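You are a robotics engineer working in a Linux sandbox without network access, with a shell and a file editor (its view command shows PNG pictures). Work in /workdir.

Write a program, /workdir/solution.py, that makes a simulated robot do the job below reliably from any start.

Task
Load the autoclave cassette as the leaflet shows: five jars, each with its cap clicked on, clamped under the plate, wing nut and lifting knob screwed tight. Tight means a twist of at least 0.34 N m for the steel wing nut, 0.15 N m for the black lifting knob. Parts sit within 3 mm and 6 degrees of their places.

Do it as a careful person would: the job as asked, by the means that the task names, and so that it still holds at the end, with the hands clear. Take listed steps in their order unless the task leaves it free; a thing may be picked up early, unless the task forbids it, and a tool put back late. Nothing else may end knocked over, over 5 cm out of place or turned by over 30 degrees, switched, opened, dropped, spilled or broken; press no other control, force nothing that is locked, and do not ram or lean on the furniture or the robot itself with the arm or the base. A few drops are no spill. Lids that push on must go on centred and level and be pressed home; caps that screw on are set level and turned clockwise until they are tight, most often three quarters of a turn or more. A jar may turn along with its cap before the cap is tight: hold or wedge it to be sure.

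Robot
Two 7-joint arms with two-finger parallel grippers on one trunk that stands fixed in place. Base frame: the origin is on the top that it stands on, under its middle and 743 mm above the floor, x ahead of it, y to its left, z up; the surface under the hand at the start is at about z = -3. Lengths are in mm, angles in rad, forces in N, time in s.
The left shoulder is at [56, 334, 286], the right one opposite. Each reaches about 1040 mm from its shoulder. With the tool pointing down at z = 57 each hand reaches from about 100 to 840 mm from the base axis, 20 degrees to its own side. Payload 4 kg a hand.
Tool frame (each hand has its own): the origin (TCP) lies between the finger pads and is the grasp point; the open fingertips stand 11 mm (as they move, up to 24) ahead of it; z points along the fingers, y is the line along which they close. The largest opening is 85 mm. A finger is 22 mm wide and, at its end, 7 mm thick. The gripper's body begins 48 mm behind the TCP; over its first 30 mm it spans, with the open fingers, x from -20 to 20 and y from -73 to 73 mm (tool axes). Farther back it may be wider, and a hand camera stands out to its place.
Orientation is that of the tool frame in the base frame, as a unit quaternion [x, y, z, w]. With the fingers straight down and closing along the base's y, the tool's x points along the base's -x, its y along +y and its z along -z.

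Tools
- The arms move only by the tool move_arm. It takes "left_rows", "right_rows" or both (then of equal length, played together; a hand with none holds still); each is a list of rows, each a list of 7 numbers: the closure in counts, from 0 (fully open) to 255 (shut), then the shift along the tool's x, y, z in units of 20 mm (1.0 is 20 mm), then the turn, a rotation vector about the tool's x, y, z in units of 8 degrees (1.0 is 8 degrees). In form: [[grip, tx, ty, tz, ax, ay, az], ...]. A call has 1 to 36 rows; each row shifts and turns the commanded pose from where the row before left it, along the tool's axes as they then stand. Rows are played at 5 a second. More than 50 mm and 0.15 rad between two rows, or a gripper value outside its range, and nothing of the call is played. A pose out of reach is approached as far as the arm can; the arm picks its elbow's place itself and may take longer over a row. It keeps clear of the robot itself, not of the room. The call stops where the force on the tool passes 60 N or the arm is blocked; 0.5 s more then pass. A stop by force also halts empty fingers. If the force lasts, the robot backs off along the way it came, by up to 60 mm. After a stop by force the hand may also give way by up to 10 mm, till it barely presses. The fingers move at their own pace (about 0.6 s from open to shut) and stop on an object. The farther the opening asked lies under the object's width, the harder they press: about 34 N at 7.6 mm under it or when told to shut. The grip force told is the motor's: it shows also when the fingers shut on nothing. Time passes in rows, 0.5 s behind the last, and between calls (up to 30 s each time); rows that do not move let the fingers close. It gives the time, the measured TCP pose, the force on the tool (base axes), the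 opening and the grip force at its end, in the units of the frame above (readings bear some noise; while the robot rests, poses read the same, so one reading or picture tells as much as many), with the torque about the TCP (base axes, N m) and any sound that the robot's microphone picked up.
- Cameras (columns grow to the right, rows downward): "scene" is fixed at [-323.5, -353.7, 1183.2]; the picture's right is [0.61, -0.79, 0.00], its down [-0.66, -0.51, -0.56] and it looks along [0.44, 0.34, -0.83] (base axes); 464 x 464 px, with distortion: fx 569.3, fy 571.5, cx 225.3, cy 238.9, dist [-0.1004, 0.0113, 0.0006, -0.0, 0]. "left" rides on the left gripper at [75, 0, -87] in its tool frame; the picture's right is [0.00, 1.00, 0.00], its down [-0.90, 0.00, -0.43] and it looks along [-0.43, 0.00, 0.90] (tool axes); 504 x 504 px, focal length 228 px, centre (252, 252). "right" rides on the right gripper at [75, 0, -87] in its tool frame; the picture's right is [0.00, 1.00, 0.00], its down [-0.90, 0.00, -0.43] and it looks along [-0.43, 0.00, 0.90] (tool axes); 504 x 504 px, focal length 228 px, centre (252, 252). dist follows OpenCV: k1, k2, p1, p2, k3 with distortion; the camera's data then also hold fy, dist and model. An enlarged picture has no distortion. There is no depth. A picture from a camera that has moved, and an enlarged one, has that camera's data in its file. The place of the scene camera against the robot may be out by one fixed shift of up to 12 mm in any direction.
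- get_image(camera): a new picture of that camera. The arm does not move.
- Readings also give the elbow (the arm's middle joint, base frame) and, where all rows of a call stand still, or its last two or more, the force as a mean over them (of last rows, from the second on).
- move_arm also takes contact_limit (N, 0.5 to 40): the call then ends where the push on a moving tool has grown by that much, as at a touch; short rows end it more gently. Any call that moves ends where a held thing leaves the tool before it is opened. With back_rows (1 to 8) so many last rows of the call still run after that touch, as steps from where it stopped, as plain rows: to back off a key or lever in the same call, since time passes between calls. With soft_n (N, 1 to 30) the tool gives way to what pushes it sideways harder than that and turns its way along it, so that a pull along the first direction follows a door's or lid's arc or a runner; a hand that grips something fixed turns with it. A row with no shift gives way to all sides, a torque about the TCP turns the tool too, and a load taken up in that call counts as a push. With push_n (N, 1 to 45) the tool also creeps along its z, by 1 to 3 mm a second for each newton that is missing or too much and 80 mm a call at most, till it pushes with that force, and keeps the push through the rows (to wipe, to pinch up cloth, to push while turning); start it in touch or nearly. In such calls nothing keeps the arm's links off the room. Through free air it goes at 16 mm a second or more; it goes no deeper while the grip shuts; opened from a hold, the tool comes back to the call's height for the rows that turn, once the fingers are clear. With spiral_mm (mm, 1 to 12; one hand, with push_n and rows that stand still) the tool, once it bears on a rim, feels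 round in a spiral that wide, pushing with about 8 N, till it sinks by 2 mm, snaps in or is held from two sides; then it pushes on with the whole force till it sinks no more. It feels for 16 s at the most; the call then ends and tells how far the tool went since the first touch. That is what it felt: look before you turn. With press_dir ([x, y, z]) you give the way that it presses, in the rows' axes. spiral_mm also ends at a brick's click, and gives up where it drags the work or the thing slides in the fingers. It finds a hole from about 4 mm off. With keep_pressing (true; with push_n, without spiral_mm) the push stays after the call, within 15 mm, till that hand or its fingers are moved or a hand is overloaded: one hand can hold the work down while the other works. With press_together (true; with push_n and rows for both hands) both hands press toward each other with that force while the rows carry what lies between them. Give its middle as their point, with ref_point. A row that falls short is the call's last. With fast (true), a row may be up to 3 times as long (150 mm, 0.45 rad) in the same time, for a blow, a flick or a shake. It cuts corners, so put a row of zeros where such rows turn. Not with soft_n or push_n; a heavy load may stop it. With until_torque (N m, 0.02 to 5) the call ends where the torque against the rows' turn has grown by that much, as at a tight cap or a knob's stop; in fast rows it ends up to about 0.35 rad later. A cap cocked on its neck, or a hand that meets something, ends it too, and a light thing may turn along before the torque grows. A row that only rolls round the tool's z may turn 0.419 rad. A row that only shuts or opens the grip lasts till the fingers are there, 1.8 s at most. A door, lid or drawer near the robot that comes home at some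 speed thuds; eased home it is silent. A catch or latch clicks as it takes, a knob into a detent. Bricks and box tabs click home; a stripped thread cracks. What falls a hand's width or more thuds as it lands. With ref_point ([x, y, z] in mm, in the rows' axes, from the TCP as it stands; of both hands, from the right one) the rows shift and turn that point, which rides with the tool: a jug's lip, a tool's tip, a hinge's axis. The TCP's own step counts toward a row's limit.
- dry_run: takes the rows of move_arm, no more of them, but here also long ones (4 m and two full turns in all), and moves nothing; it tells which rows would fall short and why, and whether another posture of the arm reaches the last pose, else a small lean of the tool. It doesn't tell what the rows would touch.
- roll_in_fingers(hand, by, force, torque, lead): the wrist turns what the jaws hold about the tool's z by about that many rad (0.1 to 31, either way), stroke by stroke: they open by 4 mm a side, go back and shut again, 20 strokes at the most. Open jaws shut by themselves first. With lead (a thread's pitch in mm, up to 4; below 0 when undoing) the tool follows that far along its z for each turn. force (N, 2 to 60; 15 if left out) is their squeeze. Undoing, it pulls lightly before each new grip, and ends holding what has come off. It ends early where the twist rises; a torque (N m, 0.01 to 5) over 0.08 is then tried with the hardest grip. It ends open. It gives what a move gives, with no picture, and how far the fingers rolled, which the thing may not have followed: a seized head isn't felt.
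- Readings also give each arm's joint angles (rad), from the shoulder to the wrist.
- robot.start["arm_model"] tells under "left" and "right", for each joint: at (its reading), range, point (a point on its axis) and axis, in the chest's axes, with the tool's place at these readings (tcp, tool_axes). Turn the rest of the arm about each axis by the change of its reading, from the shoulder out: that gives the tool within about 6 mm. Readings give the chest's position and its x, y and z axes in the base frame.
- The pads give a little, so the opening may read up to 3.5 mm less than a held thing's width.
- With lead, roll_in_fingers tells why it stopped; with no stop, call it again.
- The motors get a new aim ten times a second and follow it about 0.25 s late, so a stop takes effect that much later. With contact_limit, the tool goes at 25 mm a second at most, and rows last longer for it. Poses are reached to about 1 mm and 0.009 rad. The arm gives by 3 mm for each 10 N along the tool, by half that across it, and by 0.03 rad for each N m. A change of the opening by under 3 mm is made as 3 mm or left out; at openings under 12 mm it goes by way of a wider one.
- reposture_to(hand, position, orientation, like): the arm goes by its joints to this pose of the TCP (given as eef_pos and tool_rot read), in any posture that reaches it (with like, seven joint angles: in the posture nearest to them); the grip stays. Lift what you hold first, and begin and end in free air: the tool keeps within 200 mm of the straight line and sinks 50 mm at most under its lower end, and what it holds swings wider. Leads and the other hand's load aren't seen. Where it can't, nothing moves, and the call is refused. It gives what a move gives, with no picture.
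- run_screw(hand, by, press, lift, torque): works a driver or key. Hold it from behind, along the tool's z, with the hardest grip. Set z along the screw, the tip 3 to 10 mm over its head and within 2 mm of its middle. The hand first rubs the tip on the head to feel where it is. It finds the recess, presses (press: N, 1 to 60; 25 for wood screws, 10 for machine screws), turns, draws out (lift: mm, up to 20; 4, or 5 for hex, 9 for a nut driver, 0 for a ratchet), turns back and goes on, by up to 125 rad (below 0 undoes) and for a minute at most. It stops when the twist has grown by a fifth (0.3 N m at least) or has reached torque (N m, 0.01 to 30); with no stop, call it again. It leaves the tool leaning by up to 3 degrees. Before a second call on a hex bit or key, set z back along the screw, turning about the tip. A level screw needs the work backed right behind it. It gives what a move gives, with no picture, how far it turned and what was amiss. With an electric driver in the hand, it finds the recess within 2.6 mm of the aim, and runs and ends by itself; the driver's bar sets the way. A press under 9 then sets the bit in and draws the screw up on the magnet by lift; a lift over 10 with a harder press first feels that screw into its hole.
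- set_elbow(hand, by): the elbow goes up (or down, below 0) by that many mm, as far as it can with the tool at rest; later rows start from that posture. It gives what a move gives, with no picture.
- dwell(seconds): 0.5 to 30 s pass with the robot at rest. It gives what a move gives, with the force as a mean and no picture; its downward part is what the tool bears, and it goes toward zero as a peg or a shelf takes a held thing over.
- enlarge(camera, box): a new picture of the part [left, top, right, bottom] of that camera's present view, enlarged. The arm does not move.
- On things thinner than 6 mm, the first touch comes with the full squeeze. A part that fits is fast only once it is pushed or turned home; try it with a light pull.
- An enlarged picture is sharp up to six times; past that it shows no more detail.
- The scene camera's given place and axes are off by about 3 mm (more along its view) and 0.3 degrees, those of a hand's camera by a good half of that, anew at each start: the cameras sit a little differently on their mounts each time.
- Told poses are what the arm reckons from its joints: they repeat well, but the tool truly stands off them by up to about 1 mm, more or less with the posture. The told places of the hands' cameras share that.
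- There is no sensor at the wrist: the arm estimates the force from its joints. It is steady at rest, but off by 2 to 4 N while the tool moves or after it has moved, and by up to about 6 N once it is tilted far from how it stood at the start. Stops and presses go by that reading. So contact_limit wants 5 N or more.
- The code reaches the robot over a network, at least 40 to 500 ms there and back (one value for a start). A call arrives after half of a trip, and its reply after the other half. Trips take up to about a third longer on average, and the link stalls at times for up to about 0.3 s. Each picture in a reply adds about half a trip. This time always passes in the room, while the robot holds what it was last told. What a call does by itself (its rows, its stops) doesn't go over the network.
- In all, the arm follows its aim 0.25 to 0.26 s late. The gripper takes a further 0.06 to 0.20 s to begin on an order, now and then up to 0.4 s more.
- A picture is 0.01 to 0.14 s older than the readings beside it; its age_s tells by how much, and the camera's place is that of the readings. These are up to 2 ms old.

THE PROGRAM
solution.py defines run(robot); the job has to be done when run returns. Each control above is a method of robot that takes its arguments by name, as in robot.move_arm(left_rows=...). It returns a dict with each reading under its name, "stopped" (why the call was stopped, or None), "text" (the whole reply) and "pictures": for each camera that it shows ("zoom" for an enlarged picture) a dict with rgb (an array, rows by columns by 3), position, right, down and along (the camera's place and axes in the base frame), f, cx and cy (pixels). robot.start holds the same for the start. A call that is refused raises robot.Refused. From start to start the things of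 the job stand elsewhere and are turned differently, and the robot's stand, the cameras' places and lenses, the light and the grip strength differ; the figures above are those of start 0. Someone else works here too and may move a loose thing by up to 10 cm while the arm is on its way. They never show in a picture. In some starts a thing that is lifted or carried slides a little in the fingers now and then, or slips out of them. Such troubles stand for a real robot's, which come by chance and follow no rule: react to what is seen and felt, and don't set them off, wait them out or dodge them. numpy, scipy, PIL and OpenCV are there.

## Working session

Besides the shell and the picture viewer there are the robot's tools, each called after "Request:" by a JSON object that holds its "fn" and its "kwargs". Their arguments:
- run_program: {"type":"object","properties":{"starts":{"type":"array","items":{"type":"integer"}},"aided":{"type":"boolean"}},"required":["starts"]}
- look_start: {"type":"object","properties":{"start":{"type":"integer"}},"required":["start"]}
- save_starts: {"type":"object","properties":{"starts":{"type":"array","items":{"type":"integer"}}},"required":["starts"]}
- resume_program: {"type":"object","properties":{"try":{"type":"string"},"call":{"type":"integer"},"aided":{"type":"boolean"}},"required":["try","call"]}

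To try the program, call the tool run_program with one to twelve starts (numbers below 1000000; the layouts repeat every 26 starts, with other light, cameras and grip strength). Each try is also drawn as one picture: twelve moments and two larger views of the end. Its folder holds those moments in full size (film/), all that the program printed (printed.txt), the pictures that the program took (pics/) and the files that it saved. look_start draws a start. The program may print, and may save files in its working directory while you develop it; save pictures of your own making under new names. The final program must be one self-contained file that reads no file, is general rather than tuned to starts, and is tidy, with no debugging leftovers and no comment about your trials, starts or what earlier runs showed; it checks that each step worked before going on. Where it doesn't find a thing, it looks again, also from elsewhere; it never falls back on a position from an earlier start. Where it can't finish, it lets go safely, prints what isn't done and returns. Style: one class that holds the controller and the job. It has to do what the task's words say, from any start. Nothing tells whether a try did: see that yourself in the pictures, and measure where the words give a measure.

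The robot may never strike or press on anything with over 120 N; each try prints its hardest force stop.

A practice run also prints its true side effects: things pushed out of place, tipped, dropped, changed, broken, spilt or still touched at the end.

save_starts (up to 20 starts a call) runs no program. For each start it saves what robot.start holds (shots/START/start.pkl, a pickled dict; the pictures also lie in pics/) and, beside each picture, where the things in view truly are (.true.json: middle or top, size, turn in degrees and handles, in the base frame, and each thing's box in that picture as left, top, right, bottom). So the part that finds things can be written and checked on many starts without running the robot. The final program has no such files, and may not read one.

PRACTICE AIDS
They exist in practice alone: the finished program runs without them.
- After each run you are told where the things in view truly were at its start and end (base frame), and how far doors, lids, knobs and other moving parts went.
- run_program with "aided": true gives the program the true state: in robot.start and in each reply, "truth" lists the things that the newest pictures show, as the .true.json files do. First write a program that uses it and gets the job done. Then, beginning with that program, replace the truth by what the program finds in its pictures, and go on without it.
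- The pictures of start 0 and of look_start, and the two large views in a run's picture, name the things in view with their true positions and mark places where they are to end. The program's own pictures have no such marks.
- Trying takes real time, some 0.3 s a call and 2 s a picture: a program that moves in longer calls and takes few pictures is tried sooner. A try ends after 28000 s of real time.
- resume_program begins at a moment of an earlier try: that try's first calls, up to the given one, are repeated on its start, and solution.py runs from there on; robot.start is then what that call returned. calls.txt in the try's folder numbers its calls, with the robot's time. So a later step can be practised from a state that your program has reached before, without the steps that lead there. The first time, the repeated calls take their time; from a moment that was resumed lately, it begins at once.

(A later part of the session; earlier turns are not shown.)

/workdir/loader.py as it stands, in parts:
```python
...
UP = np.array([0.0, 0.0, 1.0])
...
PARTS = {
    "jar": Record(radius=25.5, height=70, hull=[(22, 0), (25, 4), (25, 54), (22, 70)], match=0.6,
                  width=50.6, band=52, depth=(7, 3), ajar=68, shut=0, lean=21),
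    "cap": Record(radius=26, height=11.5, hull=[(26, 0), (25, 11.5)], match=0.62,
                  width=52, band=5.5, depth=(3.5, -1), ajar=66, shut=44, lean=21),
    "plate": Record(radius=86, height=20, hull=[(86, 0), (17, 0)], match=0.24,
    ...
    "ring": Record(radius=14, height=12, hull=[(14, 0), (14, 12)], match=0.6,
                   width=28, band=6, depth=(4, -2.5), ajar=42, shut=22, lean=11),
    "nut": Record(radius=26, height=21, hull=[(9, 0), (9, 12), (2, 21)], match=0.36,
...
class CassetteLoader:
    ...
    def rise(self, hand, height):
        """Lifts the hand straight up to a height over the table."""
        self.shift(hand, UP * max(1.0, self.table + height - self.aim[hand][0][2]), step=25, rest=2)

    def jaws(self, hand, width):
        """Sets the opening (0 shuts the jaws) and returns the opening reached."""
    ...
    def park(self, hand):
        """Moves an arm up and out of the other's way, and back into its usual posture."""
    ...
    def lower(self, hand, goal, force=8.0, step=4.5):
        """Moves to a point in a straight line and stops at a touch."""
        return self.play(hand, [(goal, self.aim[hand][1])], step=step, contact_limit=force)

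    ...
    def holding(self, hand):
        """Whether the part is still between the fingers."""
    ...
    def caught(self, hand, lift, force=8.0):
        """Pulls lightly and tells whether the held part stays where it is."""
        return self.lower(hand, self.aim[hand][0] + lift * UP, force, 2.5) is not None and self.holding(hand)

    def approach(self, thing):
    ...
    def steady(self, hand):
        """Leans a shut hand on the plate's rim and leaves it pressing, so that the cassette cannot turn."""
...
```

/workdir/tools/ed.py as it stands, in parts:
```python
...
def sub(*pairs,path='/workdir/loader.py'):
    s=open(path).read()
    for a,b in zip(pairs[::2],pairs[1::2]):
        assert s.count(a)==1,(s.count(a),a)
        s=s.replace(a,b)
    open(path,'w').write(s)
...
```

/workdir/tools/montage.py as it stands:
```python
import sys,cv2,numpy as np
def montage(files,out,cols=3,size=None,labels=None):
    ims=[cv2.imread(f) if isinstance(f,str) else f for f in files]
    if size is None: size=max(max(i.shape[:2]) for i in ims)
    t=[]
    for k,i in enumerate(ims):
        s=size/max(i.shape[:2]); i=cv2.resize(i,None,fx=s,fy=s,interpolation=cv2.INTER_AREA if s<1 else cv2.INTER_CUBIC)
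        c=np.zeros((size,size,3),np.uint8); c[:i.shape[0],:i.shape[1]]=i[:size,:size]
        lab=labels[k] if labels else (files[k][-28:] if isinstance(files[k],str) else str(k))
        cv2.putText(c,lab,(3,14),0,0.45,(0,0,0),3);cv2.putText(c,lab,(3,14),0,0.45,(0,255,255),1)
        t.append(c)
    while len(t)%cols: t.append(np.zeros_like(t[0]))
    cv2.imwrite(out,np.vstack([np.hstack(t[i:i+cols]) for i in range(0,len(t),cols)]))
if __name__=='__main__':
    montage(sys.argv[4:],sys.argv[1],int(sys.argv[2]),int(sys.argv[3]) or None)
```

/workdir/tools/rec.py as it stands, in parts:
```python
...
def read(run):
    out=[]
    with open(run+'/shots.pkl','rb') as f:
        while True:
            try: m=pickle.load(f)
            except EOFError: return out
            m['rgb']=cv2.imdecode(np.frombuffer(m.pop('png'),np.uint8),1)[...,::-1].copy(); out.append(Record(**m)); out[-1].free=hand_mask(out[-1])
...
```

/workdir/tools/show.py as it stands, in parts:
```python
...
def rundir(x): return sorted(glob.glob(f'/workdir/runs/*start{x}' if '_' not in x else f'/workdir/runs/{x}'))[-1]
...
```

```bash
cd /workdir && sed -n 1200,1534p loader.py; cat tools/lg.sh tools/mv.sh; cat tools/rec.py
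```

```text
            if grasp is None:
                self.lost_at = None
                return None
            if len(pictures) > 1 and np.linalg.norm(grasp.hover[0] - p) < 12:
                break
        self.forget(thing)
        if not self.grip(grasp, thing):
            self.rise(hand, 210)
            return None
        if self.caught(hand, 10.0, 12.0):
            self.release(hand)
        elif self.holding(hand):
            self.lost_at = None
            self.play(hand, [(grasp.hover[0] + 10 * UP, grasp.pose[1])], 20)
        return hand if self.holding(hand) else None

    def grip(self, grasp, thing):
        """Goes from the hover to the grasp and shuts the jaws.  Backs off unless they close on the part."""
        hand, (goal, R) = grasp.hand, grasp.pose
        if self.lower(hand, goal):
            if np.linalg.norm(self.aim[hand][0] - goal) > 4.5:
                self.play(hand, [grasp.hover])
                return False
            self.shift(hand, -R[:, 2] * (fingertip(grasp.width) - fingertip(grasp.ajar) + 1))
        width = self.jaws(hand, PARTS[thing.kind].shut)
        if not -4.5 < width - grasp.width < 14:
            self.jaws(hand, max(grasp.ajar, width + 4))
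            self.play(hand, [grasp.hover])
            return False
        # Closing, the pads centre the part and turn its axis into their own plane.
        p, R = self.pose(hand)
        own, point = R.T @ thing.R, (grasp.point - p) @ R * [1, 0, 1]
        square = own[:, 2] * ([1, 0, 1] if abs(own[1, 2]) < 0.75 else [0, 1, 0])
        own = swing(own[:, 2], square / np.linalg.norm(square)) @ own
        self.held[hand] = changed(thing, p=point + own @ thing.R.T @ (thing.p - grasp.point), R=own,
                                  width=max(grasp.width, width), direct=grasp.direct and width < grasp.width + 2.5)
        return True

    def release(self, hand, back=60.0):
        """Lets the held part go and draws the hand back.  Returns the part as it was left."""
        thing = self.in_hand(hand)
        self.jaws(hand, thing.width + RELEASE)
        self.held[hand] = None
        self.shift(hand, -back * self.aim[hand][1][:, 2], step=20)
        return thing

    def set_down(self, hand):
        """Puts the held part on a free spot: upright if the grip allows, else so that it can be righted next."""
        self.measure_held(hand)
        held, part = self.held[hand], PARTS[self.held[hand].kind]
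        spots, lean = self.free_spots(hand, part.radius), np.arccos(np.clip(-held.R[2, 2], -1, 1))
        tilts = (0, np.pi, np.pi / 2) if part.height < 15 else (0, np.pi / 2, np.pi)
        for tilt in (tilt for tilt in tilts if abs(tilt - lean) < 64 * DEG and len(spots)):
            poses = ((p, R) for p, R in self.placings(hand, spots, tilt)[::3] if tilt != np.pi / 2 or any(
                grasp.cost < 48 for grasp in self.grasps(changed(held, p=p + R @ held.p, R=R @ held.R), [hand])[:1]))
            for p, R in islice(poses, 12):
                if self.travel(hand, (p + 30 * UP, R), [(p, R), (p - 60 * R[:, 2], R)], rest=1):
                    self.lower(hand, p - 5 * UP, force=6.0, step=2.5)
                    return self.remember(self.release(hand)) if self.holding(hand) else None
                if not self.holding(hand):
                    return None
        raise RuntimeError(f"there is no place to put the {held.kind} down")

    def turn_over(self, hand):
        """Passes an upside-down part to the other hand, which takes it from the opposite side.

        Returns the hand that has it then.
        """
        other, part = HANDS[hand == "left"], PARTS[self.held[hand].kind]
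        side = 1 if hand == "right" else -1
        giving, taking = (swing(-UP, s * SIDEWAYS) @ tool_axes(np.pi + side * np.pi / 4) for s in (side, -side))
        self.park(other)
        self.park(hand)
        if not (self.holding(hand) and self.reposture(hand, (MEETING + self.table * UP, giving), [*FACING, 2.0])):
            return hand
        self.measure_held(hand)
        thing = self.in_hand(hand)
        point = thing.p + part.band * thing.R[:, 2]
        taking = swing(taking[:, 2], -thing.R[:, 2]) @ taking
        p = point - (fingertip(part.width) - part.depth[0]) * taking[:, 2]
        grasp = Record(hand=other, pose=(p, taking), hover=(p - 70 * taking[:, 2], taking), point=point,
                       width=part.width, ajar=part.ajar, direct=True)
        self.jaws(other, part.ajar)
        if (self.holding(hand) and self.reposture(other, (p - 170 * taking[:, 2], taking), [*FACING, 0.5])
                and not self.play(other, [grasp.hover], rest=2) and self.grip(grasp, thing)):
            self.release(hand, 70)
            hand, other = other, hand
        for arm in (other, hand):
            self.shift(arm, -50 * self.aim[arm][1][:, 2])
        for arm in (other, hand):
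            self.reposture(arm, self.outward(arm, self.shoulder[arm] + PARKING[arm]), POSTURE[arm])
        return hand

    # ------------------------------------------------------------------- seating

    def deliver(self, hand, index, above):
        """Brings the held part to a height over its seat, after a look at both."""
        held = self.held[hand]
        for _ in range(3):
            expected = self.seat(held.kind, index)
            for p, R in self.placings(hand, [expected], roll_wanted=np.pi / 2 * (held.kind in SCREWS))[:36:3]:
                aside = R[:, 0] * [1, 1, 0] * max(75, PARTS[held.kind].radius + 24)
                view = p - aside + UP * (ROD_TOP + 24 - SEAT[held.kind])
                if any(self.holding(hand) and self.travel(hand, (place, R), [(p + above * UP, R), (p, R)])
                       for place in (view, view + aside)):
                    break
            else:
                return False
            self.measure_held(hand)
            seat, axis = self.measure_seat(hand, held.kind, index), R @ held.R[:, 2]
            if not self.holding(hand) or -held.R[2, 2] < np.cos((PARTS[held.kind].lean + 7) * DEG):
                return False
            if seat is not None and np.linalg.norm(seat - expected) < 8 and axis[2] > np.cos(4 * DEG):
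                R = swing(axis, UP) @ R
                hover = seat + above * UP - R @ held.p
                level = (np.r_[hover[:2], self.aim[hand][0][2]], R)
                return not self.play(hand, [level, level, (hover, R)], step=35, rest=2)
        return False

    def press(self, hand, force, **options):
        """Pushes straight down with a force, from a touch, and eases off again."""
        R = self.aim[hand][1]
        self.play(hand, [self.aim[hand]], rest=5, push_n=force, press_dir=(-UP @ R).tolist(), **options)
        self.aim[hand] = (self.pose(hand)[0] - GIVE * self.state[hand + "_wrist_force"][2] * UP, R)
        self.play(hand, [(self.pose(hand)[0], R)])

    def insert_jar(self, hand, index):
        return self.deliver(hand, index, 26) and abs(self.sink(hand, FLOOR - 6, step=4) - FLOOR) < 4

    def insert_cap(self, hand, index):
        if not self.deliver(hand, index, 18):
            return False
        proud = self.sink(hand, SEAT["cap"] - 14, force=14.0, step=2) - SEAT["cap"]
        if not self.state["stopped"]:
            self.filled["jar"].remove(index)
            self.lost_at = self.seat("jar", index)
        if abs(proud + 2) > 6.5:
            return False
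        for force in (27.0, 38.0):
            if self.holding(hand) and "snap" not in self.sounds:
                self.press(hand, force)
        return True

    def insert_on_rod(self, hand, index):
        """Slips the plate, the ring or the nut over the rod and lowers it until it rests."""
        seat = SEAT[self.held[hand].kind]
        if not self.deliver(hand, index, ROD_TOP + 10 - seat):
            return False
        height = self.sink(hand, ROD_TOP - 9, force=6.0, step=2)
        if self.holding(hand) and abs(height - ROD_TOP + 1) < 4:
            self.press(hand, 8.0, spiral_mm=4.0)
        for force in (8.0, 14.0):
            if not self.holding(hand) or self.in_hand(hand).p[2] > self.table + ROD_TOP - 4:
                return False
            if self.sink(hand, seat - 5, force=force, step=4) < seat + 3.5:
                return True
        return False

    def insert_knob(self, hand, index):
        """Sets the knob on the rod and starts its thread."""
        if not self.deliver(hand, index, 10) or abs(self.sink(hand, ROD_TOP - 6, force=6.0, step=1.5) - ROD_TOP) > 3.5:
            return False
        self.roll(hand, self.in_hand(hand).p, np.pi, 1.5)
        return self.holding(hand) and self.caught(hand, 12.0)

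    def carry(self, thing, index):
        """Takes a part to its seat and returns it as it was left there.

        Returns None if it was lost on the way, or had to be set down for a better grip.
        """
        hand = self.pick(thing)
        if hand and self.held[hand].R[2, 2] > np.cos(25 * DEG):
            hand = self.turn_over(hand)
        if hand is None:
            return None
        insert = {"jar": self.insert_jar, "cap": self.insert_cap, "knob": self.insert_knob}
        for _ in range(2):
            if not (self.holding(hand) and self.held[hand].direct):
                break
            if insert.get(thing.kind, self.insert_on_rod)(hand, index) and self.holding(hand):
                return self.release(hand, max(60, ROD_TOP - SEAT[thing.kind] - PARTS[thing.kind].band + 25))
            if self.holding(hand) and self.in_hand(hand).p[2] < self.table + ROD_TOP + 8:
                if self.caught(hand, 30.0):
                    self.lost_at = self.release(hand, 90).p
                else:
                    self.rise(hand, 240)
        if self.holding(hand):
            self.set_down(hand)
        return None

    # ----------------------------------------------------------------- fastening

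    def stand_over(self, hand, place, width, headings):
        """Lowers an upright hand onto a place over the cassette, if it can get there."""
        above = np.r_[place[:2], self.table + 210]
        self.opening[hand] = width
        for R in sorted(tool_axes(headings), key=lambda R: abs(self.arm_terms(hand, place, R)[2] - 0.9)):
            clear = width or self.clearance(place[None], R[None], width)[0] > 3
            if clear and self.travel(hand, (above, R), [(place, R)]):
                return not self.play(hand, [(place, R)], step=4.5, contact_limit=8.0)
        return False

    def click_cap(self, cap):
        """Presses a cap that has not clicked yet with the shut fingertips.  Tells whether it is home."""
        if "snap" in self.sounds:
            return True
        top, hand = np.r_[cap.p[:2], self.table + TOP["cap"]], self.nearer_hand(cap.p)
        over = self.stand_over(hand, top + (fingertip(0) + 12) * UP, 0, np.arange(0, 360, 30) * DEG)
        touched = over and self.lower(hand, top + (fingertip(0) - 4) * UP, step=2)
        if touched:
            self.press(hand, 45.0)
        proud = self.pose(hand)[0][2] - fingertip(0) - top[2]
        self.rise(hand, 210)
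        return "snap" in self.sounds or bool(touched) and abs(proud) < 1.2

    def roll(self, hand, hub, angle, sink=0.0):
        """Turns the hand clockwise round an upright line.  Returns two readings of the twist against it."""
        p, R = self.aim[hand]
        n = int(abs(angle) / 0.4) + 1
        steps = [(turn(UP, -angle * i / n), sink * i / n) for i in range(1, n + 1)]
        self.play(hand, [(hub + spin @ (p - hub) - drop * UP, spin @ R) for spin, drop in steps],
                  angle=0.41 if np.hypot(*R[:2, 2]) < 1e-6 else 0.145)
        lag = rotvec(self.pose(hand)[1].T @ self.aim[hand][1])[2]
        return np.array([self.state[hand + "_ft_torque"][2], lag / 0.03])

    def steady(self, hand):
        """Leans a shut hand on the plate's rim and leaves it pressing, so that the cassette cannot turn."""
        axes = tool_axes(np.arange(0, 360, 10) * DEG, -52 * DEG)
        places = self.cassette.p + ring_of(-70, 88.5, 36) - axes @ (11, 0, fingertip(0))
        room = self.clearance(places + 60 * UP, axes, 0)
        cost = self.posture_cost(hand, places, axes) + 0.01 * self.arm_terms(hand, places, axes)[0] - 0.3 * room
        self.opening[hand] = 0
        for i in sorted(np.flatnonzero(self.in_reach(hand, places, axes)), key=lambda i: cost[i]):
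            if self.travel(hand, (places[i] + 25 * UP, axes[i]), [(places[i] - 8 * UP, axes[i])]):
                if self.lower(hand, places[i] - 10 * UP, step=3) and self.aim[hand][0][2] < places[i][2] + 5:
                    self.play(hand, [self.aim[hand]], rest=5, push_n=25.0, press_dir=(-UP @ axes[i]).tolist(),
                              keep_pressing=True)
                    self.parked[hand] = True
                    return

    def screw_down(self, hand, place, kind):
        """Turns a nut or knob in half turns, feeling the twist in steps that shrink.  Tells whether it came tight."""
        screw, readings, twists, turned = SCREWS[kind], [], [0.0] * 3, 0.0
        left = self.present_roll(hand) + np.pi / 2
        while turned < screw.turns + 2.5 and abs(self.jaws(hand, 0) - PARTS[kind].width) < 4:
            while left > 1e-6:
                near = turned > screw.turns
                step = np.clip((screw.twist - max(twists[-2:])) * 75, 8, screw.step if near else 45) * DEG
                step = left if left < 1.3 * step else step
                readings.append(self.roll(hand, place, step, PITCH * step / (2 * np.pi)))
                twists.append(np.mean(readings[-1] - np.median(readings[:30], 0)))
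                left, turned = left - step, turned + step / (2 * np.pi)
                if any(np.mean(twists[-n:]) > screw.twist + (0.12 if near else 0.3) / n ** 0.5 for n in screw.counts):
                    return True
            self.jaws(hand, screw.ajar)
            self.roll(hand, place, -np.pi, self.aim[hand][0][2] - place[2])
            left = np.pi
        return False

    def tighten(self, thing):
        """Screws the nut or the knob down where it sits.  Tells whether it came tight."""
        screw, hand = SCREWS[thing.kind], self.nearer_hand(thing.p)
        helper = HANDS[hand == "left"]
        place = np.r_[thing.p[:2], self.table + screw.tips + fingertip(PARTS[thing.kind].width)]
        wings = np.arctan2(thing.R[1, 0], thing.R[0, 0]) + np.array([0, np.pi])
        if thing.kind == "nut":
            self.steady(helper)
        tight = self.stand_over(hand, place, screw.ajar, wings) and self.screw_down(hand, place, thing.kind)
        self.jaws(hand, screw.ajar)
        self.rise(hand, 280)
        if thing.kind == "nut":
            self.rise(helper, 140)
            self.park(hand)
        return tight

    # ------------------------------------------------------------------- the job

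    def choose(self, kind):
        """The part of a kind that is seated already, or else the easiest to take."""
        if self.lost_at is not None:
            self.look_around(self.lost_at)
            self.lost_at = None
        while not any(thing.kind == kind for thing in self.things):
            self.search()
        return min((thing for thing in self.things if thing.kind == kind), key=lambda thing: (
            self.seat_under(thing) is None, min([grasp.cost for grasp in self.grasps(thing)[:1]] + [200])))

    def fit(self, kind):
        """Tries to get one more part of a kind onto its seat and to fasten it there.  Tells whether it did."""
        fasten = {"cap": self.click_cap, "nut": self.tighten, "knob": self.tighten}
        thing = self.choose(kind)
        index = self.seat_under(thing)
        self.sounds.clear()
        if index is None:
            index = self.free_seats(kind)[0]
            thing = self.carry(thing, index)
        if thing:
            self.forget(thing)
            if kind not in fasten or fasten[kind](thing):
                self.filled[kind].add(index)
                return True
            self.lost_at = thing.p
        return False

    def let_go(self):
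        """Puts down whatever is held and takes both hands away."""
        for hand in HANDS:
            with suppress(RuntimeError, self.robot.Refused):
                self.knocks = 0
                if self.holding(hand):
                    self.set_down(hand)
            with suppress(RuntimeError, self.robot.Refused):
                if self.holding(hand):
                    self.sink(hand, -10)
                    self.release(hand)
                if not self.parked[hand]:
                    self.jaws(hand, max(self.opening[hand], 62))
                    self.rise(hand, 280)
                    self.park(hand)

    def load(self):
        try:
            self.survey()
            while self.due():
                if not any(self.fit(self.due()) for _ in range(16)):
                    raise RuntimeError(f"the {self.due()} could not be fitted")
            print("the cassette is loaded")
        except (RuntimeError, self.robot.Refused) as trouble:
            left = ", ".join(f"{len(self.free_seats(kind))} x {kind}" for kind in PARTS if self.free_seats(kind))
            print(f"stopped, because {trouble}; not fitted: {left}")
        self.let_go()


def run(robot):
    CassetteLoader(robot).load()
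#!/bin/bash
# short log: leaves out ordinary grips and releases
for r in "$@"; do echo "== $r"; grep -v -E "[0-9] grip .*tilt 0 s.* tilt 0 . D cost| left (jar|cap|plate|ring|nut) [-0-9.]+,[-0-9.]+,(1[0-3]|7[2-5]|8[3-6]|10[3-6]|12[2-6])\.[0-9] tilt [0-2]( snap)?$| cassette [-0-9]| calib " /workdir/runs/$r/log.txt | sed -E -e 's/ tilt /T/g; s/ [cj][0-9]?:(0\.[89]|1\.)[0-9]+//g' | cut -c1-${W:-230} | head -${N:-60}; done
#!/bin/bash
# moves of a run between two call numbers
awk -v a=$2 -v b=$3 '$1>=a && $1<=b' /workdir/runs/$1/moves.txt | awk '{if($4=="dry_run"&&last=="dry_run"){n++} else {if(n)print "  +" n; n=0; print}; last=$4}' | sed -E 's/ +/ /g; s/(sw[-0-9]+) \[[^]]*\]/\1/; s/play\///; s/move_arm //; s/(\.[0-9])[0-9]+/\1/g; s/hand would fall short: row [0-9, ]+//; s/feasible\///' | cut -c1-${W:-170}
"""dev only: records pictures with their meta data and truth"""
import sys,pickle,os,inspect; sys.path.insert(0,'/workdir/tools')
from aid import *
class Recorder(CassetteLoader):
    def __init__(s,robot):
        s.ncall=0; s.known={}; s.tag=''
        if robot.start.get('t',1)>0.01:
            real=robot; robot=Record(start=pickle.load(open('/workdir/shots/0/start.pkl','rb'))); super().__init__(robot)
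            s.robot=real; s.state=real.dwell(seconds=0.5); s.aim={h:s.pose(h) for h in HANDS}
        else: super().__init__(robot)
        s.truth=robot.start.get('truth',[])
    def call(s,control,**a):
        s.ncall+=1; r=super().call(control,**a)
        if r.get('truth') is not None and r.get('pictures'): s.truth=r['truth']
        if r.get('stopped') or r.get('heard') or control!='set_elbow' and any('out of reach' in k for k in r):
            h='left' if 'left_rows' in a or a.get('hand')=='left' else 'right'
            print('  t%.0f'%r.get('t',0),h[0],[f.function for f in inspect.stack()[2:5]],r.get(h+'_eef_pos'),r.get(h+'_wrist_force'),(r.get('stopped') or '')[:30 if 'changed' in (r.get('stopped') or '') else 200],r.get('heard') or '',[k for k in r if 'out of reach' in k] or '',file=open('stops.txt','a'))
        if control in('move_arm','set_elbow') or control=='dry_run' and 'every row' not in r['text']:
            h='left' if 'left_rows' in a or a.get('hand')=='left' else 'right'; p,R=s.pose(h); t=s.arm_terms(h,p,R)
            print(s.ncall,'t%.1f'%s.state['t'],h[0],control,len(a.get(h+'_rows',[])),'/'.join(f.function for f in inspect.stack()[2:5]),*([r['text'][:160].replace('\n',' ')] if control=='dry_run' else [p,'tilt%.0f d%.0f b%.0f roll%.0f sw%.0f'%(np.degrees(np.arccos(min(1,-R[2,2]))),t[0],t[1]/DEG,t[2]/DEG,s.swivel(h)/DEG),r[h+'_elbow'],r[h+'_joint angles']]),file=open('moves.txt','a'))
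        return r
    def save(s,what):
        os.makedirs('states',exist_ok=True); pickle.dump({k:v for k,v in vars(s).items() if k not in('robot','state','debug')},open(f'states/{s.ncall:04d}_{what}.pkl','wb'))
    def resume(s):
        """/workdir/resume.txt names a state file; it is used when the robot's clock is not at zero"""
        if s.robot.start.get('t',1)<0.01: return False
        vars(s).update(pickle.load(open(open('/workdir/resume.txt').read().strip(),'rb'))); s.ncall+=1; type(s).survey=lambda s:None; return True
    def picture(s,hand,point=None,radius=None,box=None):
        c=super().picture(hand,point,radius,box)
        m={k:v for k,v in vars(c).items() if k in('p','R','f','c','hand','tool','width','whole')}
        m.update(png=cv2.imencode('.png',c.rgb[...,::-1])[1].tobytes(),truth=s.truth,point=point,radius=radius,box=box,tag=s.tag,by=[f.function for f in inspect.stack()[1:4]],corr=s.correction[hand].copy(),t=s.state['t'],
                 held=s.held[hand] and dict(vars(s.held[hand])),filled={k:set(v) for k,v in s.filled.items()},boards=[dict(vars(b)) for b in s.boards],leaflet=s.leaflet,table=s.table,cassette=s.cassette and dict(vars(s.cassette)))
        with open('shots.pkl','ab') as f: pickle.dump(m,f)
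        return c
def read(run):
    out=[]
    with open(run+'/shots.pkl','rb') as f:
        while True:
            try: m=pickle.load(f)
            except EOFError: return out
            m['rgb']=cv2.imdecode(np.frombuffer(m.pop('png'),np.uint8),1)[...,::-1].copy(); out.append(Record(**m)); out[-1].free=hand_mask(out[-1])
def layout_of(robot):
    import glob
    best=min(glob.glob('/workdir/shots/*'),key=lambda d:sum(np.abs(np.array(pickle.load(open(d+'/start.pkl','rb'))[h+'_eef_pos'])-robot.start[h+'_eef_pos'])[:2].sum() for h in HANDS))
    return int(os.path.basename(best))
```

```bash
cd /workdir && tools/lg.sh 027_start32 027_start34; cat runs/027_start32/stops.txt | tail -45 | cut -c1-200
```

```text
== 027_start32
t91 #87 chart 0.71 0.71,0.89 c11:1.03 j:0.79 j:0.76 k91:0.80 n:0.54 p:0.73 r:1.24 missing []
t310 #252   seat 0.51,0.51,0.70 1.7,-0.7,0.0
t366 #296 grip cap 160,123,4T10 s1.27 err 0.1,1.2,0.5T9 r D cost2 52.4 79.2
t449 #402   seat 0.30,0.31,0.52 -0.0,-0.1,-0.0
t477 #422 NO GRIP ring 313,-142,-2T0 s1.39 err -0.6,1.5,-0.7T0 l D cost7 42.5 0.1
t479 #423 NO PICK ring 313,-142,-2
t483 #431 AROUND 315,-142,4 k91:0.80 n:0.60 r:1.20 missing []
t496 #444 NO GRIP ring 314,-141,-2T0 s1.34 err -0.7,0.6,-0.6T0 l D cost7 42.5 0.1
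t498 #445 NO PICK ring 314,-141,-2
t502 #453 AROUND 314,-141,4 k91:0.80 n:0.61 r:1.20 missing []
t515 #466 NO GRIP ring 315,-141,-2T0 s1.32 err -0.4,1.5,-0.7T0 l D cost7 41.5 0.0
t517 #467 NO PICK ring 315,-141,-2
t521 #475 AROUND 314,-142,4 k91:0.80 n:0.64 r:1.24 missing []
t537 #490   caught? 10.0 -0.0 True
t539 #492   left ring 314.8,-141.4,7.5T0
t539 #492 NO PICK ring 315,-142,-2
t544 #500 AROUND 315,-142,4 k91:0.80 n:0.66 r:1.26 missing []
t557 #513 NO GRIP ring 315,-142,-2T0 s1.36 err -0.1,1.7,-0.7T0 l D cost7 42.5 0.0
t559 #514 NO PICK ring 315,-142,-2
t563 #522 AROUND 315,-142,4 k91:0.80 n:0.63 r:1.25 missing []
t576 #535 NO GRIP ring 314,-143,-2T0 s1.35 err -0.7,1.2,-0.6T0 l D cost7 42.5 0.0
t578 #536 NO PICK ring 314,-143,-2
t582 #544 AROUND 314,-143,4 k91:0.80 n:0.63 r:1.29 missing []
t625 #583 grip nut 218,-140,-2T0 s0.74 err 0.3,0.9,-0.0T0 l - cost34 18.0 80.3
t636 #591   left nut 168.7,-24.6,0.1T0
t685 #626 steady right True 15,-81,112 [-0.5, -0.5, 24.0]
t863 #763 nut turns 6.21 sd 0.05 25:-0.04 13:-0.02 25:0.23 17:0.35 8:0.44 8:0.49 8:0.54 8:0.55
t885 #781 grip knob 137,-126,12T89 s0.87 err -0.4,0.7,-0.8T90 l - cost72 27.6 81.0
t896 #789   left knob 223.2,-209.6,20.8T90
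t908 #801 grip knob 224,-214,21T90 s0.98 err -0.7,0.9,-0.4T90 l - cost41 26.7 80.4
t922 #810   left knob 299.2,-197.8,8.2T0
t957 #836   left knob 318.3,-15.5,140.3T0
t1137 #1022 knob turns 4.99 sd 0.06 6:0.26 6:0.20 6:0.19 6:0.19 6:0.19 6:0.20 6:0.27 6:0.32
the cassette is loaded
end 1153.1 real 2134 cpu 50 mem 201
== 027_start34
t110 #85 chart 0.73 0.85,0.90 k92:0.88 n:0.48 p:0.75 r:1.28 missing []
t150 #98 NO GRIP jar 421,501,-6T0 s1.16 err 0.0,0.0,0.2T0 l D cost0 67.5 0.0
t152 #99 NO PICK jar 421,501,-6
t157 #107 AROUND 421,501,29 k92:0.88 n:0.48 p:0.75 r:1.28 missing []
t187 #125   held 0.43,0.74,0.75,0.74,0.59,0.48 moved 1.4,-0.1,11.0 0deg err -0.3,0.2,-0.4T0 mine 0
t394 #253 grip cap 400,81,344T90 s1.29 err -148.5,86.1,343.6T0 l D cost-1 51.2 58.1
t397 #255   left cap 399.7,81.2,349.4T90
t413 #261 TURN OVER right left
t425 #269   left cap 375.6,409.7,20.4T180
t440 #281 grip cap 375,410,14T180 s1.07 err 0.4,-0.4,0.2T180 l - cost70 52.0 72.7
t471 #295 grip cap 401,59,344T91 s1.13 err -0.3,-0.1,-0.6T90 r D cost-1 52.0 72.6
t474 #297   left cap 400.4,59.3,349.7T91
t492 #303 TURN OVER left right
stopped, because quit; not fitted: 4 x cap, 1 x plate, 1 x ring, 1 x nut, 1 x knob
end 522.9 real 616 cpu 42 mem 201
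  t36 r ['play', 'lower', 'calibrate'] [320.0, -16.5, 164.6] [-0.5, 1.2, 1.8] stopped in row 9 (right hand):  
  t79 l ['play', 'lower', 'calibrate'] [317.8, -16.9, 164.4] [-1.1, 0.4, 2.3] stopped in row 12 (left hand):  
  t127 l ['play', 'lower', 'sink'] [367.3, -52.1, 76.8] [-1.9, -0.1, -0.7] stopped in row 8 (left hand):   
  t156 l ['play', 'lower', 'sink'] [365.0, 19.6, 77.4] [0.0, 0.5, -0.9] stopped in row 9 (left hand):   
  t181 l ['play', 'lower', 'sink'] [298.3, 39.8, 77.9] [-0.4, -0.5, -0.4] stopped in row 9 (left hand):   
  t208 l ['play', 'lower', 'sink'] [257.7, -17.9, 75.6] [-0.6, 0.0, -0.8] stopped in row 8 (left hand):   
  t236 l ['play', 'lower', 'sink'] [301.0, -74.0, 77.2] [-2.3, 0.6, -1.5] stopped in row 8 (left hand):   
  t267 l ['play', 'lower', 'sink'] [367.2, -51.5, 96.5] [-1.4, -0.2, 2.8] stopped in row 14 (left hand):  
  t271 l ['play', 'press', 'press'] [367.9, -52.8, 95.2] [-7.0, 7.9, 39.1]  snap 
  t317 r ['play', 'lower', 'sink'] [367.9, 19.7, 96.4] [-1.9, -0.2, 1.7] stopped in row 13 (right hand)  
  t321 r ['play', 'press', 'press'] [368.8, 20.8, 94.7] [-7.9, -6.1, 38.7]  snap 
  t349 r ['play', 'lower', 'sink'] [300.2, 41.0, 96.7] [0.1, -0.5, 1.0] stopped in row 14 (right hand)  
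  t350 r ['play', 'press', 'press'] [300.2, 41.0, 95.1] [-2.2, -6.5, 26.0]  snap 
  t380 r ['play', 'lower', 'sink'] [256.2, -18.0, 97.4] [-0.2, -0.7, 2.0] stopped in row 13 (right hand)  
  t385 r ['play', 'press', 'press'] [256.2, -17.5, 95.5] [-6.1, -6.7, 39.7]  snap 
  t421 l ['play', 'lower', 'sink'] [300.0, -73.1, 98.1] [-1.0, 0.5, 2.1] stopped in row 13 (left hand):  
  t425 l ['play', 'press', 'press'] [301.5, -75.1, 96.5] [-3.0, 6.8, 38.8]  snap 
  t458 l ['play', 'lower', 'sink'] [317.7, -16.2, 112.7] [-1.0, 0.2, -2.0] stopped in row 14 (left hand):  
  t474 l ['play', 'jaws', 'grip'] [314.0, -141.6, 24.1] [-2.1, 0.7, 2.6] stopped in row 1 (left hand): the held thing left the tool; the commanded pose is now the measured one  
  t533 l ['play', 'jaws', 'grip'] [314.7, -142.0, 23.1] [-2.2, 0.9, 0.5] stopped in row 1 (left hand): the held thing left the tool; the commanded pose is now the measured one  
  t534 l ['play', 'jaws', 'grip'] [314.7, -141.9, 23.3] [-2.6, 0.9, 1.2] stopped in row 1 (left hand): the held thing left the tool; the commanded pose is now the measured one  
  t535 l ['play', 'lower', 'caught'] [314.8, -141.5, 30.6] [-1.2, 1.3, 0.0] stopped in row 4 (left hand): the held thing left the tool; the commanded pose is now the measured one  
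  t536 l ['play', 'jaws', 'holding'] [314.8, -141.5, 30.6] [-1.3, 1.1, -0.1] stopped in row 1 (left hand): the held thing left the tool; the commanded pose is now the measured one  
  t608 l ['play', 'lower', 'sink'] [318.9, -17.1, 129.8] [-0.9, 0.9, 0.9] stopped in row 9 (left hand):   
  t634 l ['play', 'lower', 'set_down'] [168.2, -26.1, 26.7] [-1.5, 0.6, 1.6] stopped in row 14 (left hand):  
  t663 l ['play', 'lower', 'sink'] [318.6, -16.4, 149.3] [-1.9, 1.2, 2.5] stopped in row 4 (left hand):   
  t683 r ['play', 'lower', 'steady'] [333.0, -96.3, 111.1] [-1.5, 1.5, 3.7] stopped in row 11 (right hand)  
  t894 l ['play', 'lower', 'set_down'] [244.7, -197.6, 36.3] [-0.9, 0.8, 1.1] stopped in row 15 (left hand):  
  t920 l ['play', 'lower', 'set_down'] [285.0, -197.7, 40.6] [-3.4, 1.3, 1.0] stopped in row 15 (left hand):  
  t948 l ['play', 'lower', 'sink'] [317.9, -16.5, 180.2] [-1.7, -0.1, 2.0] stopped in row 9 (left hand):   
  t955 l ['play', 'lower', 'caught'] [319.0, -15.5, 179.6] [-2.5, 2.4, 0.3] stopped in row 4 (left hand):   
```

```bash
cd /workdir && sed -n 415,424p runs/027_start32/calls.txt | cut -c1-330; echo; sed -n 438,445p runs/027_start32/calls.txt | cut -c1-330; echo; sed -n 483,492p runs/027_start32/calls.txt | cut -c1-330; echo; sed -n 92,99p runs/027_start34/calls.txt | cut -c1-330; cat runs/027_start34/stops.txt | head -8 | cut -c1-200; grep -n "grip ring" runs/02*/log.txt | cut -c1-200
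```

```text
415 467.5 s enlarge
416 467.9 s dry_run
417 469.1 s move_arm
418 472.6 s move_arm
419 474.2 s move_arm
420 475.0 s move_arm
421 476.1 s move_arm
422 477.1 s move_arm
423 479.1 s move_arm
424 479.1 s dry_run

438 487.8 s enlarge
439 488.2 s dry_run
440 489.3 s move_arm
441 492.9 s move_arm
442 494.2 s move_arm
443 495.4 s move_arm
444 496.5 s move_arm
445 498.5 s move_arm

483 526.5 s dry_run
484 527.6 s move_arm
485 531.2 s move_arm
486 533.0 s move_arm
487 534.0 s move_arm
488 535.0 s move_arm
489 536.3 s move_arm
490 537.1 s move_arm
491 538.2 s move_arm
492 539.4 s move_arm

92 138.9 s enlarge
93 139.7 s dry_run
94 141.2 s move_arm
95 145.6 s move_arm
96 147.2 s move_arm
97 148.8 s move_arm
98 150.0 s move_arm
99 151.8 s move_arm
  t40 r ['play', 'lower', 'calibrate'] [367.6, 79.5, 160.4] [0.5, 0.2, 1.9] stopped in row 9 (right hand):  
  t94 l ['play', 'lower', 'calibrate'] [368.8, 79.5, 160.3] [-0.6, -0.1, 0.7] stopped in row 9 (left hand):   
  t194 l ['play', 'lower', 'sink'] [416.9, 47.3, 83.8] [0.3, -0.1, -1.4] stopped in row 9 (left hand):   
  t227 l ['play', 'lower', 'sink'] [414.0, 117.5, 71.8] [-0.3, 0.1, -1.7] stopped in row 8 (left hand):   
  t259 l ['play', 'lower', 'sink'] [345.5, 135.8, 73.1] [-0.3, 0.0, -1.3] stopped in row 9 (left hand):   
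  t292 l ['play', 'lower', 'sink'] [307.8, 75.9, 72.6] [0.0, 0.3, -0.6] stopped in row 9 (left hand):   
  t342 r ['play', 'lower', 'sink'] [353.2, 22.4, 72.2] [-1.1, -1.1, -1.4] stopped in row 8 (right hand):  
  t422 l ['play', 'lower', 'set_down'] [376.5, 409.8, 25.0] [0.4, -0.2, 1.1] stopped in row 15 (left hand):  
runs/022_start30/log.txt:29:t472 #329 grip ring 164,-135,-8 tilt 0 s1.19 err -0.6,0.1,-0.6 tilt 0 l D cost0 25.0
runs/024_start33/log.txt:44:t794 #664 grip ring 388,-490,-0 tilt 0 s0.96 err -0.1,-0.3,-0.3 tilt 0 r D cost0 24.3
runs/024_start38/log.txt:36:t524 #362 grip ring 156,-49,-3 tilt 0 s1.25 err -0.7,1.0,0.0 tilt 0 l D cost0 25.9
runs/024_start43/log.txt:33:t482 #382 grip ring 142,0,-7 tilt 0 s1.39 err 0.7,0.0,-0.1 tilt 0 l D cost0 25.6
runs/025_start27/log.txt:31:t515 #368 grip ring 227,-147,-4 tilt 0 s1.37 err -0.0,0.3,-0.6 tilt 0 l D cost0 24.7
runs/025_start32/log.txt:32:t485 #420 grip ring 314,-142,-2 tilt 0 s1.33 err -0.3,1.4,-0.7 tilt 0 l D cost7 24.8
runs/025_start34/log.txt:40:t783 #519 grip ring 334,-48,-6 tilt 0 s1.38 err 0.5,0.1,0.2 tilt 0 l D cost7 25.5
runs/025_start42/log.txt:30:t464 #370 grip ring 256,-464,-2 tilt 0 s1.40 err 0.3,0.4,-0.1 tilt 0 r D cost8 25.6
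runs/025_start48/log.txt:28:t486 #336 grip ring 219,-39,4 tilt 0 s1.38 err 0.4,-0.1,-0.0 tilt 0 l D cost0 26.0
runs/025_start51/log.txt:35:t597 #449 grip ring 307,-175,-1 tilt 30 s1.27 err 0.4,0.6,-0.2 tilt 31 r - cost31 25.1
runs/025_start51/log.txt:37:t626 #470 grip ring 370,-142,-8 tilt 0 s1.37 err 0.2,-0.1,-0.5 tilt 0 r D cost1 26.4
runs/027_start32/log.txt:38:t534 #487 grip ring 315,-142,-2 tilt 0 s1.33 err -0.1,1.3,-0.7 tilt 0 l D cost7 23.9 11.3
runs/027_start32/log.txt:49:t594 #556 grip ring 404,-125,-2 tilt 0 s1.25 err -1.0,1.4,-0.7 tilt 0 l D cost3 23.9 11.6
runs/027_start48/log.txt:29:t509 #359 grip ring 219,-39,4 tilt 0 s1.39 err 0.2,-0.1,0.2 tilt 0 l D cost0 25.6 23.4
```

```bash
cd /workdir && sed -n 4,12p runs/027_start34/log.txt | cut -c1-200; ls runs/027_start32/states; cat tools/off.py; cat tools/devlib.py | head -40
```

```text
t110 #85 chart 0.73 0.85,0.90 c:1.20 c:1.16 c:1.16 c:1.10 c:1.02 j:1.07 j:1.05 j:1.02 j:1.00 j:1.00 k92:0.88 n:0.48 p:0.75 r:1.28 missing []
t150 #98 NO GRIP jar 421,501,-6 tilt 0 s1.16 err 0.0,0.0,0.2 tilt 0 l D cost0 67.5 0.0
t152 #99 NO PICK jar 421,501,-6
t157 #107 AROUND 421,501,29 c:1.20 c:1.16 c:1.16 c:1.10 c:1.02 j:1.10 j:1.07 j:1.02 j:1.00 j:1.00 k92:0.88 n:0.48 p:0.75 r:1.28 missing []
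t178 #119 grip jar 471,552,-6 tilt 0 s1.19 err -0.3,-0.4,0.2 tilt 0 l D cost0 50.5 73.4
t187 #125   held 0.43,0.74,0.75,0.74,0.59,0.48 moved 1.4,-0.1,11.0 0deg err -0.3,0.2,-0.4 tilt 0 mine 0
t198 #130   left jar 417.5,46.4,12.0 tilt 0
t214 #142 grip jar 185,104,-6 tilt 0 s1.15 err -0.1,0.3,0.2 tilt 0 l D cost0 50.8 72.8
t230 #152   left jar 414.0,117.1,11.5 tilt 0
0087_jar.pkl
0109_jar.pkl
0132_jar.pkl
0154_jar.pkl
0176_jar.pkl
0199_cap.pkl
0226_cap.pkl
0260_cap.pkl
0284_cap.pkl
0311_cap.pkl
0342_plate.pkl
0407_ring.pkl
0423_ring.pkl
0445_ring.pkl
0467_ring.pkl
0492_ring.pkl
0514_ring.pkl
0536_ring.pkl
0567_nut.pkl
0591_nut.pkl
0763_knob.pkl
0789_knob.pkl
0810_knob.pkl
"""dev only: offline helpers for runs recorded by dev.py (022 and later)"""
import sys; sys.path.insert(0,'/workdir/tools')
from vis import *
v=lambda a,n=1: ','.join('%.*f'%(n,x) for x in a)
tilt=lambda t: round(np.degrees(np.arccos(np.clip(t.R[2,2],-1,1))))
_start=pickle.load(open('/workdir/shots/0/start.pkl','rb'))
def at(m):
    L=CassetteLoader(Record(start=_start)); L.table=m.table; L.cassette=Record(**m.cassette); L.boards=[Record(**b) for b in m.boards]; L.leaflet=m.leaflet
    L.filled={k:set(x) for k,x in m.filled.items()}; return L
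def desc(t): return t and '%s%d:%.2f@%s'%(t.kind,tilt(t),t.score,v(middle_of(t),0))
def truths(m,kind): return [(v(t['centre'],0),t['tilt']) for t in m.truth if NAMES.get(t['name'])==kind]
import numpy as np, cv2
from scipy.spatial.transform import Rotation as Rot
D=Rot.from_quat([0,1,0,0])
def down(yaw=0,pitch=0): # yaw deg about z; pitch>0 leans the fingers toward the camera side
    return Rot.from_euler('z',yaw,degrees=True)*Rot.from_euler('y',pitch,degrees=True)*D
class Dev:
    def __init__(s,robot):
        s.robot=robot; s.r=robot.start; s.grip={'left':0,'right':0}; s.truth={}
        s.note(robot.start); s.aim={h:s.pose(h) for h in ('left','right')}
    def note(s,r):
        if 'left_eef_pos' in r: s.r=r
        if 'truth' in r: s.last_truth=r['truth']
        return r
    def pose(s,h): return np.array(s.r[h+'_eef_pos'],float), Rot.from_quat(s.r[h+'_tool_rot'])
    def rows(s,h,p,R,step=40,grip=None,p0R0=None):
        p0,R0=p0R0 or s.pose(h); p=np.array(p,float)
        rv=(R0.inv()*R).as_rotvec()
        n=int(max(1,np.ceil(np.linalg.norm(p-p0)/step),np.ceil(np.linalg.norm(rv)/0.14)))
        rows=[]
        for i in range(n):
            Ri=R0*Rot.from_rotvec(rv*i/n)
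            d=Ri.inv().apply((p-p0)/n)
            rows.append([float(x) for x in [s.grip[h],*(d/20),*(np.degrees(rv/n)/8)]])
        return rows
    def go(s,h,p,R=None,step=40,grip=None,quiet=True,tail=0,**kw):
        if grip is not None: s.grip[h]=grip
        if R is None: R=s.aim[h][1]
        p=np.array(p,float); p0=s.aim[h][0]
        rows=s.rows(h,p,R,step,p0R0=s.aim[h])+[[s.grip[h]]+[0]*6]*tail
        for i in range(0,len(rows),36):
            r=s.note(s.robot.move_arm(**{h+'_rows':rows[i:i+36]},**kw))
            odd=r['stopped'] or any('reach' in k or k=='heard' for k in r)
            if odd or not quiet: s.show(h,r,'go %s'%np.round(p,1))
            if r['stopped']: break
        s.aim[h]=(p,R); m,Rm=s.pose(h)
        if r['stopped'] and 'line' in r['stopped'] and np.linalg.norm(p-p0)>1:
            u=(p-p0)/np.linalg.norm(p-p0); s.aim[h]=(p0+u*((m-p0)@u),R)
        elif r['stopped'] or any('out of reach' in k for k in r): s.aim[h]=(m,Rm)
        return r
    def sync(s,h): s.aim[h]=s.pose(h)
```

```bash
cd /workdir && cat tools/show.py; python3 - <<'E'
import sys; sys.path.insert(0,'tools')
from off import *
S=read(rundir('027_start32'))
print([(i,m.tag,round(m.t)) for i,m in enumerate(S) if 'ring' in m.tag][-8:])
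E
```

```text
import sys; sys.path.insert(0,'/workdir/tools')
from rec import *
from montage import montage
import glob
def rundir(x): return sorted(glob.glob(f'/workdir/runs/*start{x}' if '_' not in x else f'/workdir/runs/{x}'))[-1]
if __name__=='__main__':
    S=read(rundir(sys.argv[1])); idx=[int(a) for a in sys.argv[4:]]
    if not idx: print(' '.join(f'{i}:{m.hand[0]}.{m.tag}' for i,m in enumerate(S)))
    else: montage([S[i].rgb[...,::-1].copy() for i in idx],'/workdir/out/m1.png',int(sys.argv[2]),int(sys.argv[3]),[f'{i} {S[i].tag}' for i in idx])
[(121, 'pick ring', 566), (122, 'pick ring', 566), (123, 'pick ring', 568), (128, 'pick ring', 585), (129, 'pick ring', 585), (130, 'pick ring', 587), (131, 'held ring', 599), (132, 'cassette ring', 599)]
```

```bash
cd /workdir && python3 tools/show.py 027_start32 3 420 130 131 132
```

```text
(no output)
```

View /workdir/out/m1.png

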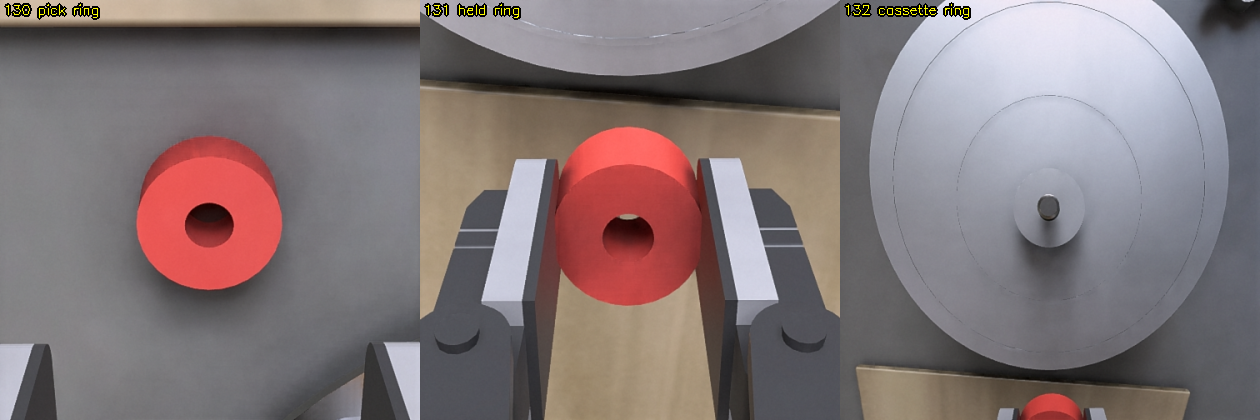

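```bash
cd /workdir && nproc && free -g | head -2 && cat tools/ed.py && cp loader.py /tmp/loader_v5.py && python3 - <<'E'
import sys; sys.path.insert(0,'tools')
from ed import *
sub('''ajar=42, shut=22, lean=11''','''ajar=42, shut=19, lean=11''')
sub('''        return self.lower(hand, self.aim[hand][0] + lift * UP, force, 2.5) is not None and self.holding(hand)
''','''        stop = self.lower(hand, self.aim[hand][0] + lift * UP, force, 2.5)
        return self.holding(hand) and bool(stop) and "left the tool" not in stop
''')
sub('''        width = self.jaws(hand, PARTS[thing.kind].shut)
        if not -4.5 < width - grasp.width < 14:
''','''        shut = PARTS[thing.kind].shut
        width = self.jaws(hand, shut)
        if not (shut + 0.9 if shut else grasp.width - 4.5) < width < grasp.width + 14:
''')
sub('''        if thing.kind == "nut":
            self.steady(helper)
        tight''','''        self.steady(helper)
        tight''')
sub('''        if thing.kind == "nut":
            self.rise(helper, 140)
            self.park(hand)
''','''        self.rise(helper, 140)
        self.park(hand)
''')
E
rm -f FLIP QUIT SPIN resume.txt; ls
```

```text
2
               total        used        free      shared  buff/cache   available
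Mem:               3           0           3           0           0           3
"""dev only: exact replacements in loader.py"""
def sub(*pairs,path='/workdir/loader.py'):
    s=open(path).read()
    for a,b in zip(pairs[::2],pairs[1::2]):
        assert s.count(a)==1,(s.count(a),a)
        s=s.replace(a,b)
    open(path,'w').write(s)
def part(a,b,path='/workdir/loader.py'):
    s=open(path).read(); i=s.index(a); return s[i:s.index(b,i)]
__pycache__
loader.py
out
pics
runs
shots
solution.py
start0
tools
```

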